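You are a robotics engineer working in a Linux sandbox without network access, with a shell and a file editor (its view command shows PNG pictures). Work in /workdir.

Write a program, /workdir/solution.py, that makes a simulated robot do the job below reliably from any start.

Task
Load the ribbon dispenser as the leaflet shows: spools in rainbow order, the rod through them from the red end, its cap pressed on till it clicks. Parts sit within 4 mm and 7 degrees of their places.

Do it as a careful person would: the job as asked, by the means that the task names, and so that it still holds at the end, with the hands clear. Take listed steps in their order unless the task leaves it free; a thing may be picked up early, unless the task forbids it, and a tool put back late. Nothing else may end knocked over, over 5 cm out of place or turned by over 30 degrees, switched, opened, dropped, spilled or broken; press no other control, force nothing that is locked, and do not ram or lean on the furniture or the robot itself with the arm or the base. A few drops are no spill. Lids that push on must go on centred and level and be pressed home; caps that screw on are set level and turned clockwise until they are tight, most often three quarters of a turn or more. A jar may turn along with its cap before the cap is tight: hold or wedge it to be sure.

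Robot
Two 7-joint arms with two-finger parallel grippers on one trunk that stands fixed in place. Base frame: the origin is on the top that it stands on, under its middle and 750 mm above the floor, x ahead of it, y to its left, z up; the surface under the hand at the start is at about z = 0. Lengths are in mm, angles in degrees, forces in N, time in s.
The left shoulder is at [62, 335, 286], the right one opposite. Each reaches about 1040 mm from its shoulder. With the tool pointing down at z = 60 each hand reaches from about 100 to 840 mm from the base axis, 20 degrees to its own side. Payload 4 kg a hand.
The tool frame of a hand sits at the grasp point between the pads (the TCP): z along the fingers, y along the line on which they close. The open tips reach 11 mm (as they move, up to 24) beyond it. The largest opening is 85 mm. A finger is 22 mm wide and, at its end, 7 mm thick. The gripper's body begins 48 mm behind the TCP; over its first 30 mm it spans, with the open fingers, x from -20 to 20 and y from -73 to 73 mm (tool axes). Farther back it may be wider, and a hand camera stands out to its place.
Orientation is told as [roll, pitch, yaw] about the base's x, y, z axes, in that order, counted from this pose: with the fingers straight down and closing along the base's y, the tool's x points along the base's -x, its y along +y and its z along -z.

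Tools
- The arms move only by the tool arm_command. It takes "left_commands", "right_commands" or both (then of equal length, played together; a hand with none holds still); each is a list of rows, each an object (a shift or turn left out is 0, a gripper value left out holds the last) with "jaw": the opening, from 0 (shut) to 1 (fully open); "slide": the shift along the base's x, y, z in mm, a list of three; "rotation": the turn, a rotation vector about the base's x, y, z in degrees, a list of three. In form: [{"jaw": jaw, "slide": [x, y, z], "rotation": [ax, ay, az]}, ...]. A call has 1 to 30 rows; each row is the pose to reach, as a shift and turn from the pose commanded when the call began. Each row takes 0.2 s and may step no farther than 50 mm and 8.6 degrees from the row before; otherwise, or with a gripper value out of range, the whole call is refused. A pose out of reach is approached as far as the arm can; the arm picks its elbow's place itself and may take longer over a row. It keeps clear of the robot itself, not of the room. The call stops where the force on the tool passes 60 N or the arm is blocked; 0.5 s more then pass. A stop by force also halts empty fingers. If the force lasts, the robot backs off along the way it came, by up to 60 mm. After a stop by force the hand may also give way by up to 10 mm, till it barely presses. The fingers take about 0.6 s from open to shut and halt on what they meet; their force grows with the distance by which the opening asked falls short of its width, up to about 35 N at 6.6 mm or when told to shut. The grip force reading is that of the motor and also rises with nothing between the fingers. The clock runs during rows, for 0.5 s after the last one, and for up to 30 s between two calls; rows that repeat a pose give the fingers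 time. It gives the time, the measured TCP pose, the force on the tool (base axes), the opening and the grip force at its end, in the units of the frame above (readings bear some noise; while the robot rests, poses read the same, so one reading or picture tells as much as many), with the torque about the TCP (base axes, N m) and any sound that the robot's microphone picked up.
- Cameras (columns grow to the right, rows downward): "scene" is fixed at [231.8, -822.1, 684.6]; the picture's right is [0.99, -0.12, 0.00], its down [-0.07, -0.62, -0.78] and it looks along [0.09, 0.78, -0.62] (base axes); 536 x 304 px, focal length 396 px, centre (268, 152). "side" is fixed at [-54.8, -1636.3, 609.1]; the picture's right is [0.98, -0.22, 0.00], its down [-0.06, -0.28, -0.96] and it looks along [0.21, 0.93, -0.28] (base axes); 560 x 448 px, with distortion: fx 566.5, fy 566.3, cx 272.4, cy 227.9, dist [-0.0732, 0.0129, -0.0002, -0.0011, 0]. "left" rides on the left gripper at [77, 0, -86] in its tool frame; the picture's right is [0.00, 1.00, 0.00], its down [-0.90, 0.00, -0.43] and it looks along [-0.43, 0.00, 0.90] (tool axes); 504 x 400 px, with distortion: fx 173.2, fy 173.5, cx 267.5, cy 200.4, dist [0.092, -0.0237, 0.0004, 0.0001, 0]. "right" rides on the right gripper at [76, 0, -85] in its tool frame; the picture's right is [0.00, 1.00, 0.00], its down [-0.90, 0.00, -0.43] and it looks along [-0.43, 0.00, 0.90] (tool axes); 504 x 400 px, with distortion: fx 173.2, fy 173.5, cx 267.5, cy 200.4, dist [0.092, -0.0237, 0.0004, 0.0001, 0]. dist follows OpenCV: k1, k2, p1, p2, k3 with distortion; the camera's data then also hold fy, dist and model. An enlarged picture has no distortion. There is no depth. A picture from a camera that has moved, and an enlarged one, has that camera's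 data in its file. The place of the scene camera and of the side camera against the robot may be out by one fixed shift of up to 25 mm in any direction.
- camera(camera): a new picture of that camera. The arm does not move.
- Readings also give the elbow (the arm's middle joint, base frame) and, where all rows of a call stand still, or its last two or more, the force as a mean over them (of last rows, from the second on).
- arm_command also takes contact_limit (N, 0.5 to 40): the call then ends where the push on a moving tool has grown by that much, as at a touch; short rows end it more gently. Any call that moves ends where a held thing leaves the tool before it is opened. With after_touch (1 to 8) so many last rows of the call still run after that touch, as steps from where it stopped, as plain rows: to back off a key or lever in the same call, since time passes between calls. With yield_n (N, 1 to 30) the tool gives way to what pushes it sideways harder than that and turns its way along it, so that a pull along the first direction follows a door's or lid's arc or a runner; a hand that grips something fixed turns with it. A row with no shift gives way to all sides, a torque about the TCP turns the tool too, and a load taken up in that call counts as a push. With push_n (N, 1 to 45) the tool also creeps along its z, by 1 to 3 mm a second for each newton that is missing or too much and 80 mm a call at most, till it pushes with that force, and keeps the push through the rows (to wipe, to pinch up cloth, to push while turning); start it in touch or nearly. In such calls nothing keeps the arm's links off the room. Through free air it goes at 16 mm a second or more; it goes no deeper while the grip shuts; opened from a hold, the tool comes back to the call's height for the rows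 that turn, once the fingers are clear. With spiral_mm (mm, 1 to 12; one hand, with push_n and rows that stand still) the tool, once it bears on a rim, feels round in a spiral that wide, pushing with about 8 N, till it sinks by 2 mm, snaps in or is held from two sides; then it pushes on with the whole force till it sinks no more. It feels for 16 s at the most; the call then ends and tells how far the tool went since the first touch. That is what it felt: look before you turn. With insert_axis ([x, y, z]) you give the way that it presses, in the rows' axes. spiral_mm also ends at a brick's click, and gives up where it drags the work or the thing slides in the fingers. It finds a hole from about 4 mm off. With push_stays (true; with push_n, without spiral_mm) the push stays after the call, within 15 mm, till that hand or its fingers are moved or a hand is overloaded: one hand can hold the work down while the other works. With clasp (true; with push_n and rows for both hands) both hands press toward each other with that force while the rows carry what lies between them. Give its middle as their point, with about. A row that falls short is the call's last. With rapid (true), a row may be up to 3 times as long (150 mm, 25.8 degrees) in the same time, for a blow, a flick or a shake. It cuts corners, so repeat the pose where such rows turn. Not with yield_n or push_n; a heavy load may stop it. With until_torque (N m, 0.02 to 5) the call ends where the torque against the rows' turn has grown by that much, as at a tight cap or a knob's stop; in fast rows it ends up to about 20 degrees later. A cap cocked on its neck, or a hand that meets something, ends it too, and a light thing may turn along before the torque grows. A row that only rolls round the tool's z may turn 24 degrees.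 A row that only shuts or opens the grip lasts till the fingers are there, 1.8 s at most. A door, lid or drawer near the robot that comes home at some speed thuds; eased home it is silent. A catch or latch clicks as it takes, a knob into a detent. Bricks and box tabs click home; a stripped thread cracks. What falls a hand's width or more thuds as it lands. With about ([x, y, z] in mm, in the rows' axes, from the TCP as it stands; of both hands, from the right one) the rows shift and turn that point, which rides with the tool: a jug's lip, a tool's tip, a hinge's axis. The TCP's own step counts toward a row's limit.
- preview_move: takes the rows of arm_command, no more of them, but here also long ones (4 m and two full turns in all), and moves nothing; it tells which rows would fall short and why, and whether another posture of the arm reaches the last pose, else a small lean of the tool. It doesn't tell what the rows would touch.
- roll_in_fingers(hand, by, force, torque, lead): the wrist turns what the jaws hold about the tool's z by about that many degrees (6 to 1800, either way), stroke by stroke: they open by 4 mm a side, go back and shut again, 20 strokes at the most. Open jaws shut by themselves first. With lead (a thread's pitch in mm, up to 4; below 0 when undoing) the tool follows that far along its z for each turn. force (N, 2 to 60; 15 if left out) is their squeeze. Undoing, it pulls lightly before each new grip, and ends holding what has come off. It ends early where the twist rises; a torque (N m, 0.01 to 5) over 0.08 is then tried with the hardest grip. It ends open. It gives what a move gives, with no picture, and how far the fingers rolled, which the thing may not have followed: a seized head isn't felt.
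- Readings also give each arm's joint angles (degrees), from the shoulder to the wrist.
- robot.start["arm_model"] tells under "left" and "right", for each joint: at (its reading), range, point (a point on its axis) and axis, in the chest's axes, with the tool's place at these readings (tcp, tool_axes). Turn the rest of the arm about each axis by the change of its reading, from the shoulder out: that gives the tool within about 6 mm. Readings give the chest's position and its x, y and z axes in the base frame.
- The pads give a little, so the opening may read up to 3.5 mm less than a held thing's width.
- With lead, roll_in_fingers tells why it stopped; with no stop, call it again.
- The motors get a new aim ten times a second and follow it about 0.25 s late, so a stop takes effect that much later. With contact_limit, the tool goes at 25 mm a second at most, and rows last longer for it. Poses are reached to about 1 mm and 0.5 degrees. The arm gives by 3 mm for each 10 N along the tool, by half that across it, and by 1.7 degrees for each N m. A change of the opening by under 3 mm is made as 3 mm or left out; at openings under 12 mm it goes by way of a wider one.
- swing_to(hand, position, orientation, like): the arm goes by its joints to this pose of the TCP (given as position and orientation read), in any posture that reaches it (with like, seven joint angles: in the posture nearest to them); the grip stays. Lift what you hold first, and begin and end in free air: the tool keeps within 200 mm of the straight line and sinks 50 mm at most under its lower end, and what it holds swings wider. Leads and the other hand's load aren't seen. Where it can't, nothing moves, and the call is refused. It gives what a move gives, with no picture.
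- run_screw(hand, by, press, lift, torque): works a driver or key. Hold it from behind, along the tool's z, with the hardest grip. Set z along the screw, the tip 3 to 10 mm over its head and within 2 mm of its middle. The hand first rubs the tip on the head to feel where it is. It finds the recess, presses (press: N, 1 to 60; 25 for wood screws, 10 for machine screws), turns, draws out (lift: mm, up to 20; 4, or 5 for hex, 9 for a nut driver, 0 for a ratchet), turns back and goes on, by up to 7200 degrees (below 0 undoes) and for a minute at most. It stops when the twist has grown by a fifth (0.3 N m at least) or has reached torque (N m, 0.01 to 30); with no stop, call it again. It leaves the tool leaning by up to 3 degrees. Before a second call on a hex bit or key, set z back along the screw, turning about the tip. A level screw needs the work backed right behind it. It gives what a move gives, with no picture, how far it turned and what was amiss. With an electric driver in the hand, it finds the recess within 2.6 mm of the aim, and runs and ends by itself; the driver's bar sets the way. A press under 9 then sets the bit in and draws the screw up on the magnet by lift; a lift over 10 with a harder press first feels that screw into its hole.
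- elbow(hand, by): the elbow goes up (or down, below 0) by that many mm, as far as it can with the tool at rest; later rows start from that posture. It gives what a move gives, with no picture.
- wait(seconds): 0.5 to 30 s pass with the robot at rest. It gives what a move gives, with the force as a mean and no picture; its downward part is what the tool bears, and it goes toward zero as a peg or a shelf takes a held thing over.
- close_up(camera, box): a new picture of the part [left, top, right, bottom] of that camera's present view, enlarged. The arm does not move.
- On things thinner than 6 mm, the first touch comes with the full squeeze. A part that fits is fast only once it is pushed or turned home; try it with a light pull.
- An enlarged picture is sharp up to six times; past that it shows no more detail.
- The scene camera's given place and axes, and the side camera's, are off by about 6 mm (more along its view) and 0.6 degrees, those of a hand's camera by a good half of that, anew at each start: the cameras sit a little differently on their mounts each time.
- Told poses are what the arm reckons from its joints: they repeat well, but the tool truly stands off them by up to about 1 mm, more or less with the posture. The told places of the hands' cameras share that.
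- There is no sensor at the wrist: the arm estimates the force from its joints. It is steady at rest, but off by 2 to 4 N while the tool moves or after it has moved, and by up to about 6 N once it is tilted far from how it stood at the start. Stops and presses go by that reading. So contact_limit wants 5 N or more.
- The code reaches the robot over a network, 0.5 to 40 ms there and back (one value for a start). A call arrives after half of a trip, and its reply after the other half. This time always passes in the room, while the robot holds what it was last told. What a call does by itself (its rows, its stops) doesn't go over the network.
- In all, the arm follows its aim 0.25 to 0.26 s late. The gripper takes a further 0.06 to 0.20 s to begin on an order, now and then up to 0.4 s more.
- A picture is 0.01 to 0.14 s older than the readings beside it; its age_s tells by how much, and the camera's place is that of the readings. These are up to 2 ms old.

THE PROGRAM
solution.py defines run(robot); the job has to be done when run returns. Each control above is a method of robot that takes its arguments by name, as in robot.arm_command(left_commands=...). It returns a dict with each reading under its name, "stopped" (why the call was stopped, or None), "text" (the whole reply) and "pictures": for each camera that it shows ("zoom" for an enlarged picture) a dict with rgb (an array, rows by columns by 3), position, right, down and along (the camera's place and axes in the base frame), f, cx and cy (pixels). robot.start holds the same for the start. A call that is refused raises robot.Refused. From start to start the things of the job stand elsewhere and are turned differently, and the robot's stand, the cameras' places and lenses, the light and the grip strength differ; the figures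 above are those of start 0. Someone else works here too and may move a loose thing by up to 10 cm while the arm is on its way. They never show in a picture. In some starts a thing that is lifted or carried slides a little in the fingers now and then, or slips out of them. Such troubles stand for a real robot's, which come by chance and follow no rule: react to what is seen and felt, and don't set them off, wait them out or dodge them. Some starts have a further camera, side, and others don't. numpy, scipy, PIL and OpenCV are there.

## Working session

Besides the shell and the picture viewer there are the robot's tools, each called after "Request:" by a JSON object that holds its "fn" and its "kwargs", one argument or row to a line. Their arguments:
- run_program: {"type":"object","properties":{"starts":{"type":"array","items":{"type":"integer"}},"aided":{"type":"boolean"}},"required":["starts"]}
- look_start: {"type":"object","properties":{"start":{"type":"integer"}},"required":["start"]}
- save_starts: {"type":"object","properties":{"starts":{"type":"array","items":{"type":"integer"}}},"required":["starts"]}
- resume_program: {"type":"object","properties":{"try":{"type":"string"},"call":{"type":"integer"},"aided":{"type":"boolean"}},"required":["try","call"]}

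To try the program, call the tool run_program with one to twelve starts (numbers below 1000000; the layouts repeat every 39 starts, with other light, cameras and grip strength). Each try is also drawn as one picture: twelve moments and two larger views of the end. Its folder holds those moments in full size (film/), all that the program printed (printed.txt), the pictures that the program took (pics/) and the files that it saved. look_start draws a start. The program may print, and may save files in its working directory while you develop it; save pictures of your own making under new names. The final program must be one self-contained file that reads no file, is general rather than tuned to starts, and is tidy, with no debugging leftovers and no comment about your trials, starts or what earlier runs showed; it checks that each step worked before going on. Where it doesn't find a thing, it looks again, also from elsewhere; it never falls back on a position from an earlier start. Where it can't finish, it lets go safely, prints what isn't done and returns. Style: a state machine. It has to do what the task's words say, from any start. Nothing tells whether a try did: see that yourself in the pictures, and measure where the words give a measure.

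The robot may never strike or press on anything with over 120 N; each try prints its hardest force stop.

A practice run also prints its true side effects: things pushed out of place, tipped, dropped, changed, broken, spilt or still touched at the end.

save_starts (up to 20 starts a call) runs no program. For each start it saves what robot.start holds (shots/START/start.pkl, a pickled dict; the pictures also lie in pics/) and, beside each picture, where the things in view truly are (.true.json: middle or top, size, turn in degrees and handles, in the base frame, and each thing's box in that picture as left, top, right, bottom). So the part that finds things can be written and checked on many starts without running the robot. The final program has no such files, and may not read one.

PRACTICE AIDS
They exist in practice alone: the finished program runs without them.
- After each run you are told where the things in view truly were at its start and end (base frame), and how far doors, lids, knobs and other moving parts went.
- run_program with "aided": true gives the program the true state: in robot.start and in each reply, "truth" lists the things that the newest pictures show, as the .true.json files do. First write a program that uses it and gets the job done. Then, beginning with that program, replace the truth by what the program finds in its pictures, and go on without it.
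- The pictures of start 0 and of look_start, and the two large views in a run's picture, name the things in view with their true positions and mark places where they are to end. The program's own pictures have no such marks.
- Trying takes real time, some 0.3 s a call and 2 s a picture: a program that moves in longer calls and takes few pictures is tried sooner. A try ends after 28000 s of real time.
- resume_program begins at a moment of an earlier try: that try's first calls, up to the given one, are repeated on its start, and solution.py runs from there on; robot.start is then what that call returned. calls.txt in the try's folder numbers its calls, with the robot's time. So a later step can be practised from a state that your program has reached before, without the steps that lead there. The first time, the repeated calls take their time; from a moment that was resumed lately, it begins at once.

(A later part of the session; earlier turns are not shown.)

```bash
cd /workdir && ls && wc -l src/*.py && cat src/a_shapes.py
```

```text
build.sh
dev.py
devtools.py
kin0.py
lib0.py
ml.py
mont.py
mp.py
pics
runs
shots
solution.py
src
start0
survey.py
t1.py
t2.py
t3.py
t4.py
t5.py
tg.py
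tk.py
tmp
top.py
tri.py
ts.py
tt.py
x_collect.py
  263 src/a_shapes.py
  268 src/b_picture.py
  121 src/c_finding.py
  191 src/d_arms.py
  276 src/e_planner.py
  292 src/f_eyes.py
 1411 total
"""Loads the ribbon dispenser: eight spools in rainbow order, the rod, then its cap.

The hand cameras find and measure every part by fitting its outline. A planner with
a model of both arms picks the grasps, postures and paths. Job is the state machine.
Lengths are in mm, angles in degrees, poses are 4 x 4 matrices in the base frame.
"""
from collections import Counter, namedtuple
from copy import copy
from functools import cached_property, lru_cache
from itertools import product

import cv2
import numpy as np
from scipy import ndimage
from scipy.optimize import least_squares
from scipy.sparse.csgraph import dijkstra
from scipy.spatial import ConvexHull
from scipy.spatial.distance import cdist
from scipy.spatial.transform import Rotation

RAINBOW = ("red", "orange", "yellow", "green", "teal", "blue", "purple", "pink")
X, Y, Z = np.eye(3)


class Setback(Exception):
    """A step did not work out; the state machine looks again and retries."""


# ------------------------------------------------------------------ geometry

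def unit(vectors):
    return vectors / np.maximum(np.linalg.norm(vectors, axis=-1, keepdims=True), 1e-9)


def turn(degrees):
    """The rotation matrix of a rotation vector."""
    return Rotation.from_rotvec(degrees, degrees=True).as_matrix()


def make_pose(position=(0, 0, 0), rotation=np.eye(3)):
    pose = np.tile(np.eye(4), (*np.shape(position)[:-1], 1, 1))
    pose[..., :3, :3], pose[..., :3, 3] = rotation, position
    return pose


def aimed(position, axis, hint=X):
    """A pose whose z lies along the axis and whose x is as near the hint as can be."""
    z = unit(np.asarray(axis, float))
    side = np.cross(z, hint)
    y = unit(side if np.linalg.norm(side) > 1e-3 else np.cross(z, np.roll(hint, 1)))
    return make_pose(position, np.column_stack([np.cross(y, z), y, z]))


def shifted(pose, by):
    moved = np.array(pose)
    moved[..., :3, 3] += by
    return moved


def placed(pose, points):
    """Points of a frame, or of a stack of frames, told in the outer frame."""
    return np.asarray(points) @ np.swapaxes(pose[..., :3, :3], -1, -2) + pose[..., None, :3, 3]


def local(pose, points):
    return (np.asarray(points) - pose[:3, 3]) @ pose[:3, :3]


def difference(start, end):
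    """The shift and the rotation vector that lead from one pose to another."""
    rotation = Rotation.from_matrix(end[:3, :3] @ start[:3, :3].T)
    return end[:3, 3] - start[:3, 3], rotation.as_rotvec(degrees=True)


def distance(a, b):
    return float(np.linalg.norm(a[:3, 3] - b[:3, 3]))


def angle(a, b):
    return float(np.degrees(np.arccos(np.clip(unit(a) @ unit(b), -1, 1))))


def circle(radius, z, count=16):
    t = np.linspace(0, 2 * np.pi, count, endpoint=False)
    return np.column_stack([radius * np.cos(t), radius * np.sin(t), np.full(count, z)])


def lattice(xs, ys, zs):
    return np.array(list(product(xs, ys, zs)), float)


def grid(corner, counts, step):
    """Spots on the table, in rows along x and columns along y."""
    return np.dstack([np.indices(counts).transpose(1, 2, 0) * step + corner, np.zeros(counts)])


def inside_hull(corners, spots, border):
    """Which spots lie, seen from above, within a border round the corners' hull."""
    sides = ConvexHull(corners[:, :2], qhull_options="QJ").equations
    return (spots[..., :2] @ sides[:, :2].T + sides[:, 2]).max(axis=-1) < border


def balls(centres, radius):
    centres = np.atleast_2d(centres)
    return np.column_stack([centres, np.full(len(centres), radius)])


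def stroke(start, end, spacing=4.0):
    """Points along a straight edge, each followed by the edge's direction."""
    start, end = np.asarray(start, float), np.asarray(end, float)
    count = max(2, int(np.linalg.norm(end - start) / spacing))
    points = start + np.outer((np.arange(count) + 0.5) / count, end - start)
    return np.hstack([points, np.tile(unit(end - start), (count, 1))])


def hoop(radius, z, count):
    """Points along a circular edge, each followed by the edge's direction."""
    points = circle(radius, z, count)
    return np.hstack([points, unit(np.cross(Z, points))])


# -------------------------------------------------------------------- shapes

class Shape:
    """Convex pieces, sharp edges, round sides (r0, z0, r1, z1) and a filling of balls.

    Coloured rings (radius, z, outward, upward) give painted spots and the way they face.
    """

    def __init__(self, pieces, edges=(), barrels=(), filling=None, rings=()):
        self.corners = np.vstack(pieces)
        self.planes = [np.unique(ConvexHull(piece).equations.round(4), axis=0) for piece in pieces]
        self.edges, self.barrels, self.filling = list(edges), barrels, filling
        self.paint = np.array([circle(*ring[:2]) for ring in rings]).reshape(-1, 3)
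        self.facing = np.array([circle(*ring[2:]) for ring in rings]).reshape(-1, 3)

    def outline(self, eye):
        """The edges and the silhouette lines for an eye given in the shape's frame."""
        lines = list(self.edges)
        heading, away = np.arctan2(eye[1], eye[0]), np.hypot(eye[0], eye[1])
        for r0, z0, r1, z1 in self.barrels:
            grazing = (r0 + (r1 - r0) * (eye[2] - z0) / (z1 - z0)) / max(away, 1e-6)
            if abs(grazing) < 0.95:
                for t in heading + np.arccos(grazing) * np.array([-1, 1]):
                    out = np.array([np.cos(t), np.sin(t), 0])
                    lines.append(stroke(out * r0 + Z * z0, out * r1 + Z * z1,
                                        np.clip(abs(z1 - z0) / 10, 0.7, 4)))
        return np.vstack(lines)


def drum(*rims):
    return np.vstack([circle(radius, z, 24) for radius, z in rims])


SPOOL_RADIUS, SPOOL_HALF = 25.0, 11.0
SPOOL = Shape([drum((25, -11), (25, 11))],
              [hoop(radius, z, count) for z in (-11, 11)
               for radius, count in ((25, 48), (11, 32), (6.5, 16))],
              filling=np.vstack([balls(circle(15, z, 8), 11) for z in (-2, 2)]),
              rings=[(24, z, 1, 0) for z in (-5, 0, 5)]
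              + [(radius, 11 * side, 0, side) for radius in (16, 20) for side in (-1, 1)])

# The cap's z points from its opening to its closed top.
CAP_RADIUS, CAP_HALF = 12.0, 12.5
CAP = Shape([drum((12, -12.5), (12, 9.5), (9, 12.5))],
            [hoop(9, 12.5, 32), hoop(12, 9.5, 32), hoop(12, -12.5, 32)],
            [(12, -12.5, 12, 9.5)], balls([[0, 0, -3], [0, 0, 3]], 14),
            [(12, -5, 1, 0), (12, 3, 1, 0), (5, 12.5, 0, 1), (9, -12.5, 0, -1)])

# The rod's origin is the middle of its knob and its z points to its tip.
KNOB_HALF, ROD_TIP, ROD_REST_HEIGHT = 13.5, 268.5, 28.0
ROD = Shape([drum((9, -13.5), (12, -10.5), (12, 12), (10.5, 13.5)),
             drum((4, 13.5), (4, 263.5), (1.5, ROD_TIP))],
            [hoop(9, -13.5, 20), hoop(10.5, 13.5, 20), hoop(1.5, ROD_TIP, 10)],
            [(12, -10.5, 12, 12), (4, 14, 4, 263.5), (4, 263.5, 1.5, ROD_TIP)],
            np.vstack([balls([0, 0, 0], 15), balls(lattice([0], [0], range(20, 269, 8)), 5)]))
KNOB = Shape([drum((9, -13.5), (12, -10.5), (12, 12), (10.5, 13.5))],
             [hoop(9, -13.5, 20), hoop(10.5, 13.5, 20)], [(12, -10.5, 12, 12)])

# The rest's origin is the middle of its underside; its x points to the rod's tip.
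ROD_REST = Shape([lattice((-85, 85), (-20, 20), (0, 30))])
REST_FROM_KNOB = 112.5

# The dispenser's x runs from the red end to the pink end; its label faces -y.
END_OUTSIDE, END_INSIDE, SIDE_OUTSIDE, SIDE_INSIDE = 120.5, 108.5, 40.0, 26.3
HOLE_HEIGHT, SEAT_HEIGHT, WALL_HEIGHT = 39.4, 39.0, 30.5
DIVIDERS = np.arange(-3, 4) * 27.6
SLOTS = np.convolve([-END_INSIDE - 0.5, *DIVIDERS, END_INSIDE + 0.5], (0.5, 0.5), "valid")


def dispenser_shape():
    gable = [(-40, 1.5), (-40, 39.5), (-14, 57.4), (14, 57.4), (40, 39.5), (40, 1.5)]
    pieces = [lattice((-END_INSIDE, END_INSIDE), (-SIDE_OUTSIDE, SIDE_OUTSIDE), (0, WALL_HEIGHT))]
    edges = [stroke((x + face, -25, WALL_HEIGHT), (x + face, 25, WALL_HEIGHT), 6)
             for x in DIVIDERS for face in (-0.5, 0.5)]
    for side in (-1, 1):
        faces = side * END_INSIDE, side * END_OUTSIDE
        pieces.append(np.array([(x, y, z) for x in faces for y, z in gable], float))
        for x in faces:
            edges += [stroke((x, *a), (x, *b), 2.5) for a, b in zip(gable[1:4], gable[2:5])]
            edges.append(hoop(6.5, x, 16)[:, [2, 0, 1, 5, 3, 4]] + (0, 0, HOLE_HEIGHT, 0, 0, 0))
        edges += [stroke((faces[1], *gable[a]), (faces[1], *gable[b]))
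                  for a, b in ((0, 1), (4, 5), (5, 0))]
        edges += [stroke((-END_INSIDE, side * y, z), (END_INSIDE, side * y, z), 6) for y, z in
                  ((SIDE_INSIDE, WALL_HEIGHT), (SIDE_OUTSIDE, WALL_HEIGHT), (SIDE_OUTSIDE, 1.5))]
    filling = np.vstack([balls(lattice(np.linspace(-105, 105, 9), (-24, 24), (19,)), 19),
                         balls(lattice(np.linspace(-100, 100, 9), (0,), (40,)), 27)])
    return Shape(pieces, edges, filling=filling)


DISPENSER = dispenser_shape()

# The leaflet's origin is the middle of its lower edge; it leans back along y.
LEAFLET_HALF, LEAFLET_LEAN, LEAFLET_DEPTH, LEAFLET_HEIGHT = 210, 134, 193, 265
LEAFLET = Shape(
    [np.vstack([lattice((-LEAFLET_HALF, LEAFLET_HALF), (0, LEAFLET_DEPTH), (0,)),
                lattice((-LEAFLET_HALF, LEAFLET_HALF), (LEAFLET_LEAN, LEAFLET_DEPTH),
                        (LEAFLET_HEIGHT,))])],
    [stroke((-LEAFLET_HALF, 0, 0), (LEAFLET_HALF, 0, 0), 8)]
    + [stroke((x, 0, 0), (x, LEAFLET_LEAN, LEAFLET_HEIGHT), 8)
       for x in (-LEAFLET_HALF, LEAFLET_HALF)])

SHAPES = {"dispenser": DISPENSER, "rod": ROD, "knob": KNOB, "rod rest": ROD_REST,
          "cap": CAP, "leaflet": LEAFLET, **dict.fromkeys(RAINBOW, SPOOL)}

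# Where each part belongs, in the dispenser's frame.
HOMES = {"rod": aimed((-END_OUTSIDE - KNOB_HALF, 0, HOLE_HEIGHT), X, Z),
         "cap": aimed((END_OUTSIDE + CAP_HALF, 0, HOLE_HEIGHT), X, Z),
         **{name: aimed((x, 0, SEAT_HEIGHT), X, Z) for name, x in zip(RAINBOW, SLOTS)}}


class Thing:
    def __init__(self, name, pose):
        self.name, self.shape, self.pose = name, SHAPES[name], pose

    @property
    def position(self):
        return self.pose[:3, 3]

    @property
    def axis(self):
        return self.pose[:3, 2]

    def distances(self, points):
        """A lower bound of each point's distance from the thing, below zero inside it."""
        points = local(self.pose, points)
        return np.min([(points @ planes[:, :3].T + planes[:, 3]).max(axis=-1)
                       for planes in self.shape.planes], axis=0)

    def hides(self, eye, points, skin=0.4):
        """Which points the thing covers from the eye; its outermost skin does not count."""
        eye, points = local(self.pose, eye), local(self.pose, points)
        hidden = np.zeros(len(points), bool)
        for planes in self.shape.planes:
            height = points @ planes[:, :3].T + planes[:, 3] + skin
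            rate = (eye - points) @ planes[:, :3].T
            crossing = -height / np.where(np.abs(rate) < 1e-9, 1e-9, rate)
            enters = np.where(rate < 0, crossing, 0).max(axis=1)
            leaves = np.where(rate >= 0, crossing, 1).min(axis=1)
            hidden |= np.maximum(enters, 0) < np.minimum(leaves, 1)
        return hidden
```

```bash
cd /workdir && cat src/b_picture.py src/c_finding.py
```

```text
# ------------------------------------------------------------------ pictures

# A colour is told by its chroma (log red/green, log blue/green): the hue, how far
# the hue may stray, the least and greatest strength, and the least brightness.
Colour = namedtuple("Colour", "hue spread weakest strongest darkest")
COLOURS = {"red": Colour(-8, 17, 0.5, 9, -0.9), "orange": Colour(-55, 13, 0.65, 9, 0.1),
           "yellow": Colour(-86, 13, 0.25, 9, -0.1), "green": Colour(-128, 24, 0.35, 9, -1.2),
           "teal": Colour(182, 22, 0.35, 9, -1.2), "blue": Colour(112, 28, 0.28, 9, -1.2),
           "purple": Colour(50, 20, 0.5, 9, -1.2), "pink": Colour(10, 28, 0.12, 0.55, -0.3)}
TABLE_CHROMA = np.array([0.29, -0.28])


class Lens:
    """What is learnt about one camera: its colour cast and how it sits off its told pose."""

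    def __init__(self):
        self.cast, self.table_brightness, self.offset = np.zeros(2), 5.0, np.zeros(6)


def camera_pose(data):
    axes = np.column_stack([data["right"], data["down"], data["along"]])
    return make_pose(data["position"], Rotation.from_matrix(axes).as_matrix())


class Picture:
    """One picture with its camera's geometry and the robot's balls at that moment."""

    def __init__(self, data, lens, robot_balls):
        self.rgb, self.lens, self.robot_balls = np.asarray(data["rgb"]), lens, robot_balls
        self.size = np.array(self.rgb.shape[1::-1])
        self.focal = np.array([data["f"], data.get("fy", data["f"])], float)
        self.centre = np.array([data["cx"], data["cy"]], float)
        self.bend = np.array(data.get("dist", np.zeros(5)), float)
        self.told, self.correction = camera_pose(data), np.eye(4)

    def pose(self, offset=None):
        offset = self.lens.offset if offset is None else offset
        return self.correction @ self.told @ make_pose(offset[:3], turn(offset[3:]))

    @property
    def eye(self):
        return self.pose()[:3, 3]

    def project(self, points, offset=None):
        """Pixels of points; those behind the camera or far out of view go off the picture."""
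        seen = local(self.pose(offset), points)
        x, y = (seen[..., i] / np.maximum(seen[..., 2], 1e-6) for i in (0, 1))
        square = np.minimum(x * x + y * y, 3.5)
        k1, k2, p1, p2, k3 = self.bend
        gain = 1 + square * (k1 + square * (k2 + square * k3))
        x, y = np.clip(x, -9, 9), np.clip(y, -9, 9)
        bent = np.stack([x * gain + 2 * p1 * x * y + p2 * (square + 2 * x * x),
                         y * gain + 2 * p2 * x * y + p1 * (square + 2 * y * y)], axis=-1)
        return np.where(seen[..., 2:] > 1, bent * self.focal + self.centre - 0.5, -1e4)

    def rays(self, pixels):
        bent = (np.atleast_2d(pixels) + 0.5 - self.centre) / self.focal
        flat = cv2.undistortPoints(bent[:, None], np.eye(3), self.bend)[:, 0]
        return unit(np.column_stack([flat, np.ones(len(flat))])) @ self.pose()[:3, :3].T

    def on_level(self, pixels, height):
        rays = self.rays(pixels)
        return self.eye + rays * (height - self.eye[2]) / np.minimum(rays[:, 2:], -1e-3)

    def scale(self, point):
        """Pixels per mm at a point."""
        return self.focal[0] / max(local(self.pose(), point)[2], 30.0)

    @cached_property
    def robot_range(self):
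        """For every fourth pixel, how far away the robot is, where it is in view."""
        columns, rows = np.meshgrid(*(np.arange(1.5, n + 2, 4) for n in self.size))
        rays = self.rays(np.column_stack([columns.ravel(), rows.ravel()])).astype(np.float32)
        centres, radii = self.robot_balls[:, :3] - self.eye, self.robot_balls[:, 3]
        away = np.linalg.norm(centres, axis=1)
        apart = away > radii + 25
        along = rays @ centres[apart].T.astype(np.float32)
        hit = along > np.sqrt(away[apart] ** 2 - (radii[apart] + 1.5) ** 2)
        ranges = np.where(hit, along, 1e6).min(axis=1).reshape(rows.shape)
        return cv2.erode(ranges.astype(np.float32), np.ones((3, 3)))

    def in_frame(self, pixels, border=2):
        return np.all((pixels >= border) & (pixels < self.size - 1 - border), axis=-1)

    def shows(self, points, things=()):
        """Which points lie in view, covered neither by the robot nor by the things."""
        pixels = self.project(points)
        seen = self.in_frame(pixels)
        cells = (pixels[seen] // 4).astype(int)
        seen[seen] = (self.robot_range[cells[:, 1], cells[:, 0]]
                      > np.linalg.norm(points[seen] - self.eye, axis=1))
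        for thing in things:
            seen[seen] = ~thing.hides(self.eye, points[seen])
        return seen

    @cached_property
    def logs(self):
        return np.log(cv2.GaussianBlur(self.rgb.astype(np.float32), (0, 0), 0.7) + 8)

    @cached_property
    def tones(self):
        """Per pixel: the two chroma values, and the brightness against the table's."""
        chroma = self.logs[..., ::2] - self.logs[..., 1:2] - self.lens.cast
        brightness = self.logs.max(axis=2) - self.lens.table_brightness
        return np.dstack([chroma, brightness]).astype(np.float32)

    @cached_property
    def shades(self):
        """The picture in which edges are measured."""
        return np.sqrt(cv2.GaussianBlur(self.rgb.astype(np.float32), (0, 0), 0.7) + 8)

    @cached_property
    def edge_field(self):
        """Per pixel, the direction of the edge as a doubled angle, scaled by its clarity."""
        gx, gy = (cv2.Sobel(self.shades, cv2.CV_32F, *order) / 8 for order in ((1, 0), (0, 1)))
        xx, yy, xy = (gx * gx).sum(axis=2), (gy * gy).sum(axis=2), (gx * gy).sum(axis=2)
        return np.dstack([xx - yy, 2 * xy]) / (xx + yy + 0.3 ** 2)[..., None]

    def sample(self, image, points):
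        return lookup(image, self.project(points))

    def balance(self):
        """Learns the lens's colour cast from the table in front of the robot."""
        spots = lattice(range(100, 600, 10), range(-450, 450, 10), (0,))
        logs = self.sample(self.logs, spots[self.shows(spots)])
        chroma = logs[:, ::2] - logs[:, 1:2]
        wood = np.linalg.norm(chroma - TABLE_CHROMA, axis=1) < 0.2
        if wood.sum() > 50:
            self.lens.cast = np.median(chroma[wood], axis=0) - TABLE_CHROMA
            self.lens.table_brightness = np.median(logs[wood].max(axis=1))


def lookup(image, pixels):
    """The image's values at pixels of any array shape, interpolated."""
    flat = np.asarray(pixels, np.float32).reshape(-1, 2)
    padded = np.zeros((len(flat) // 512 + 1, 512, 2), np.float32)
    padded.reshape(-1, 2)[:len(flat)] = flat
    values = cv2.remap(image, padded, None, cv2.INTER_LINEAR, borderMode=cv2.BORDER_REPLICATE)
    return values.reshape(-1, *image.shape[2:])[:len(flat)].reshape(
        pixels.shape[:-1] + image.shape[2:])


def hue_and_strength(tones):
    return (np.degrees(np.arctan2(tones[..., 1], tones[..., 0])),
            np.hypot(tones[..., 0], tones[..., 1]))


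def has_colour(tones, name, shaded=False):
    colour = COLOURS["teal" if name == "cap" else name]
    hue, strength = hue_and_strength(tones)
    match = ((np.abs((hue - colour.hue + 180) % 360 - 180) < colour.spread * (1.3 if shaded else 1))
             & (strength > colour.weakest))
    if shaded:
        return match
    return match & (strength < colour.strongest) & (tones[..., 2] > colour.darkest)


def is_wood(tones):
    hue, strength = hue_and_strength(tones)
    return (hue > -68) & (hue < -28) & (strength > 0.29) & (tones[..., 2] > -1.0)


# ----------------------------------------------------------- fitting outlines

Fit = namedtuple("Fit", "pose quality count")


def moved_by(pose, twist):
    """The pose shifted and turned about its origin by a twist in base axes."""
    return make_pose(pose[:3, 3] + twist[:3], turn(twist[3:]) @ pose[:3, :3])


def freedoms(shifts=(), turns=()):
    """The twists by which a fit may vary a pose; their sizes are the expected errors."""
    return np.array([[*v, 0, 0, 0] for v in shifts] + [[0, 0, 0, *v] for v in turns], float)


def traced(picture, thing, twists, covers):
    """The thing's visible outline: pixels, edge normals and pixel motion per twist."""
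    outline = thing.shape.outline(local(thing.pose, picture.eye))
    points, tangents = placed(thing.pose, outline[:, :3]), outline[:, 3:] @ thing.pose[:3, :3].T
    if covers is None:
        seen = picture.in_frame(picture.project(points)) & ~thing.hides(picture.eye, points)
    else:
        seen = picture.shows(points, [thing, *covers])
    points, tangents = points[seen], tangents[seen]
    pixels = picture.project(points)
    normals = unit(picture.project(points + 0.1 * tangents) - pixels)[:, ::-1] * (-1, 1)
    speeds = twists[:, None, :3] + np.cross(np.radians(twists[:, None, 3:]), points - thing.position)
    return pixels, normals, (picture.project(points + 0.01 * speeds) - pixels) / 0.01


def alignment(field, pixels, normals):
    """How clearly an edge with the given normal runs through each pixel, from -1 to 1."""
    (nx, ny), found = normals.T, lookup(field, pixels)
    return found[..., 0] * (nx * nx - ny * ny) + found[..., 1] * 2 * nx * ny


def best_twist(pictures, traces, freedom_count):
    """Searches, from coarse to fine, for the mix of twists that lays the outline on edges."""
    rng = np.random.default_rng(0)
    mixes = rng.uniform(-1, 1, (1200, freedom_count))
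    mixes[0] = 0
    for spread in (0.14, 0.07, 0.035, 0.02):
        scores = np.zeros(len(mixes))
        for picture, (pixels, normals, motion) in zip(pictures, traces):
            if len(pixels):
                few = slice(None, None, len(pixels) // 200 + 1)
                blur = max(0.6, 0.6 * spread * np.linalg.norm(motion, axis=2).mean(axis=1).max())
                field = cv2.GaussianBlur(picture.edge_field, (0, 0), blur)
                moved = pixels[few] + np.tensordot(mixes, motion[:, few], 1)
                scores += alignment(field, moved, normals[few]).mean(axis=1) * len(pixels)
        best = mixes[np.argsort(-scores)[:20]]
        mixes = np.vstack([best, np.repeat(best, 20, 0) + rng.normal(0, spread, (400, freedom_count))])
    return best[0]


def edge_offsets(picture, pixels, normals, reach):
    """How far along each normal the nearest clear edge lies, and how clear it is."""
    steps = np.linspace(-2 * reach, 2 * reach, 33)
    line = pixels[:, None] + steps[:, None] * normals[:, None]
    profile = sum(lookup(picture.shades, line + k * normals[:, None, ::-1] * (-1, 1))
                  for k in (-1, 0, 1)) / 3
    slope = np.linalg.norm(np.gradient(profile, steps, axis=1), axis=2)
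    slope = cv2.GaussianBlur(slope, (7, 1), 0.5 / (steps[1] - steps[0]))
    before, at, after = slope[:, :-2], slope[:, 1:-1], slope[:, 2:]
    clarity = np.where((at >= before) & (at > after), at ** 2 / (at ** 2 + 0.25 ** 2), 0)
    best = np.arange(len(pixels)), (clarity * np.sqrt(at)
                                    * np.exp(-(steps[1:-1] / reach) ** 2)).argmax(axis=1)
    vertex = (after - before)[best] / np.maximum(2 * (2 * at - before - after)[best], 1e-6)
    return steps[1:-1][best[1]] + np.clip(vertex, -1, 1) * (steps[1] - steps[0]), clarity[best]


def fit_outline(pictures, name, pose, twists, covers=(), search=True):
    """Fits a thing's outline to the pictures' edges.

    Covers are the things that may hide it; None means that it is in the camera's own
    fingers. The quality tells how much of the outline lies along clear edges.
    """
    thing, total = Thing(name, pose), np.zeros(len(twists))
    if search:
        traces = [traced(picture, thing, twists, covers) for picture in pictures]
        total = best_twist(pictures, traces, len(twists))
    for width in (1.6, 1.2, 0.9, 0.7, 0.7):
        thing.pose = moved_by(pose, total @ twists)
        rows, misses, weights, matches = [], [], [], []
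        for picture in pictures:
            pixels, normals, motion = traced(picture, thing, twists, covers)
            if len(pixels):
                reach = width * max(1.4, picture.scale(thing.position) * 0.8)
                offsets, clarity = edge_offsets(picture, pixels, normals, reach)
                rows.append((motion * normals).sum(axis=2).T / reach)
                misses.append(offsets / reach)
                weights.append(clarity)
                found = pixels + offsets.clip(-reach, reach)[:, None] * normals
                matches.append(alignment(picture.edge_field, found, normals))
        if sum(map(len, rows)) < 15:
            return Fit(pose, 0.0, 0)
        rows, misses, weights = np.vstack(rows), np.concatenate(misses), np.concatenate(weights)
        step = np.zeros(len(twists))
        for _ in range(4):
            trust = weights / (1 + ((misses - rows @ step) / 0.5) ** 2) ** 2
            step = np.linalg.solve((rows.T * trust) @ rows + np.eye(len(step)),
                                   (rows.T * trust) @ misses - total)
        total = total + step
    return Fit(moved_by(pose, total @ twists), float(np.concatenate(matches).mean()), len(misses))


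# ------------------------------------------------------------- finding things

# Patterns are patches (x from, x to, y from, y to, weight) in a thing's own frame.
PATTERNS = {
    "dispenser": [(-120, 120, -40, 40, 0.2), (-120, 120, -40, -26, 0.15), (-120, 120, 26, 40, 0.15),
                  (-120, 120, -62, -46, -0.15), (-120, 120, 46, 62, -0.15),
                  (-148, -128, -40, 40, -0.1), (128, 148, -40, 40, -0.1)],
    "rod": [(15, 195, -4, 4, 0.4), (195, 266, -4, 4, 0.3), (15, 195, -36, -8, -0.15),
            (15, 195, 8, 36, -0.15), (200, 266, -20, -8, -0.1), (200, 266, 8, 20, -0.1),
            (-12, 10, -10, 10, -0.12), (272, 292, -5, 5, -0.08)]}
SEARCH_STEP = 4.0
SEARCH_AREA = grid((-200, -660), (312, 300), SEARCH_STEP)


def best_places(name, image, count=3):
    """The upright poses, with their scores, at which a thing's pattern fits a top view best."""
    step, spots = SEARCH_STEP, SEARCH_AREA
    radius = int(np.abs(PATTERNS[name]).max() * 1.08 / step)
    across = (np.indices((2 * radius + 1,) * 2).transpose(1, 2, 0) - radius) * step
    yaws, scores = np.arange(0, 180 if name == "dispenser" else 360, 3), []
    for yaw in yaws:
        x, y = np.moveaxis(across @ turn(yaw * Z)[:2, :2], 2, 0)
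        kernel = np.zeros(x.shape, np.float32)
        for x0, x1, y0, y1, weight in PATTERNS[name]:
            patch = ((np.minimum(x - x0, x1 - x) / step + 0.5).clip(0, 1)
                     * (np.minimum(y - y0, y1 - y) / step + 0.5).clip(0, 1))
            kernel += weight * patch / patch.sum()
        scores.append(cv2.filter2D(image, -1, kernel, borderType=cv2.BORDER_CONSTANT))
    best, turned, places = np.max(scores, axis=0), np.argmax(scores, axis=0), []
    for _ in range(count):
        cell = np.unravel_index(best.argmax(), best.shape)
        places.append((best[cell], make_pose(spots[cell], turn(yaws[turned[cell]] * Z))))
        best[np.linalg.norm(spots - spots[cell], axis=2) < 50] = -1
    return places


def pale_wood_view(pictures, height, covers):
    """A top view of how much paler and yellower than the table each spot at that height is."""
    spots = SEARCH_AREA + height * Z
    total, weights = np.zeros((2, *spots.shape[:2]), np.float32)
    for picture in pictures:
        seen = picture.shows(spots.reshape(-1, 3), covers).reshape(total.shape)
        tones = picture.sample(picture.tones, spots[seen])
        wood = is_wood(tones) & ~has_colour(tones, "orange")
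        pale = 0.6 * tones[:, 2] - 6 * (tones[:, 0] + tones[:, 1])
        pale = np.where(wood, pale - np.median(pale[wood]) if wood.any() else 0, 0)
        weight = np.linalg.norm(spots[seen] - picture.eye, axis=1) ** -4
        total[seen] += weight * 1e10 * pale.clip(-0.4, 1.2)
        weights[seen] += weight * 1e10
    return total / np.maximum(weights, 0.01)


def radius_of(name):
    return CAP_RADIUS if name == "cap" else SPOOL_RADIUS


def blobs(picture, name):
    """The middles of the patches in a thing's colour that are about as big as it on the table."""
    mask = has_colour(picture.tones, name).astype(np.uint8)
    mask = cv2.morphologyEx(mask, cv2.MORPH_OPEN, np.ones((2, 2)))
    _, _, stats, middles = cv2.connectedComponentsWithStats(mask)
    found = []
    for area, middle in zip(stats[1:, cv2.CC_STAT_AREA], middles[1:] - 0.5):
        point = picture.on_level(middle, 17)[0]
        full = np.pi * (radius_of(name) * picture.scale(point)) ** 2
        if max(0.15 * full, 10) < area < 5 * full and picture.shows(point[None])[0]:
            found.append((abs(np.log(area / full)), tuple(middle)))
    return [np.array(middle) for _, middle in sorted(found)[:6]]


def colour_share(picture, thing, covers):
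    """The share of a spool or of the cap that shows its colour; None if little is in view."""
    points = placed(thing.pose, thing.shape.paint)
    facing = (unit(picture.eye - points) * (thing.shape.facing @ thing.pose[:3, :3].T)).sum(axis=1)
    points = points[facing > 0.3]
    seen = picture.shows(points, covers)
    if seen.sum() < max(8, 0.25 * len(points)):
        return None
    return has_colour(picture.sample(picture.tones, points[seen]), thing.name, shaded=True).mean()


def stands_out(picture, thing, covers):
    """Whether a spool or the cap shows its colour, and a ring round it does not."""
    ring = placed(aimed(thing.position, picture.eye - thing.position),
                  circle(radius_of(thing.name) + 12, 0, 24))
    around = has_colour(picture.sample(picture.tones, ring), thing.name).mean()
    return (colour_share(picture, thing, covers) or 0) > 0.6 and around < 0.2


def resting_poses(picture, name, pixel, heights=()):
    """How a spool or the cap at a pixel may lie: poses, with the freedoms of their fits.

    The first is the way it was laid out; at the given heights it may lie in any way.
    """
    def at(height):
        return picture.on_level(pixel, height)[0]

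    half, ways = (CAP_HALF, 2) if name == "cap" else (SPOOL_HALF, 1)
    slide = [9 * X, 9 * Y]
    poses = [(aimed(at(half), up), freedoms(slide)) for up in (Z, -Z)[:ways]]
    poses += [(aimed(at(radius_of(name)), axis), freedoms(slide, [18 * Z]))
              for axis in circle(1, 0, 12)[:6 * ways]]
    for height, axis in product(heights, [Z, *circle(1, 0, 8)[:4 * ways], *circle(1, 1, 6)]):
        pose = aimed(at(height), axis)
        poses.append((pose, freedoms(9 * np.eye(3), 24 * pose[:3, :2].T)))
    return poses


def label_evidence(pictures, pose, covers):
    """Above zero if the dispenser's label is seen where this pose has it, below if opposite."""
    evidence = 0.0
    for picture, side in product(pictures, (-1, 1)):
        points = placed(pose, lattice(range(-44, 45, 4), (side * SIDE_OUTSIDE,), (12, 17, 22)))
        facing = unit(picture.eye - points.mean(axis=0)) @ pose[:3, 1] * side
        seen = picture.shows(points, covers)
        if facing * picture.scale(points.mean(axis=0)) > 0.15 and seen.sum() > 25:
            share = has_colour(picture.sample(picture.tones, points[seen]), "teal").mean()
            evidence -= side * seen.mean() * (1.0 if share > 0.25 else -0.4 if share < 0.03 else 0.0)
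    return evidence
```

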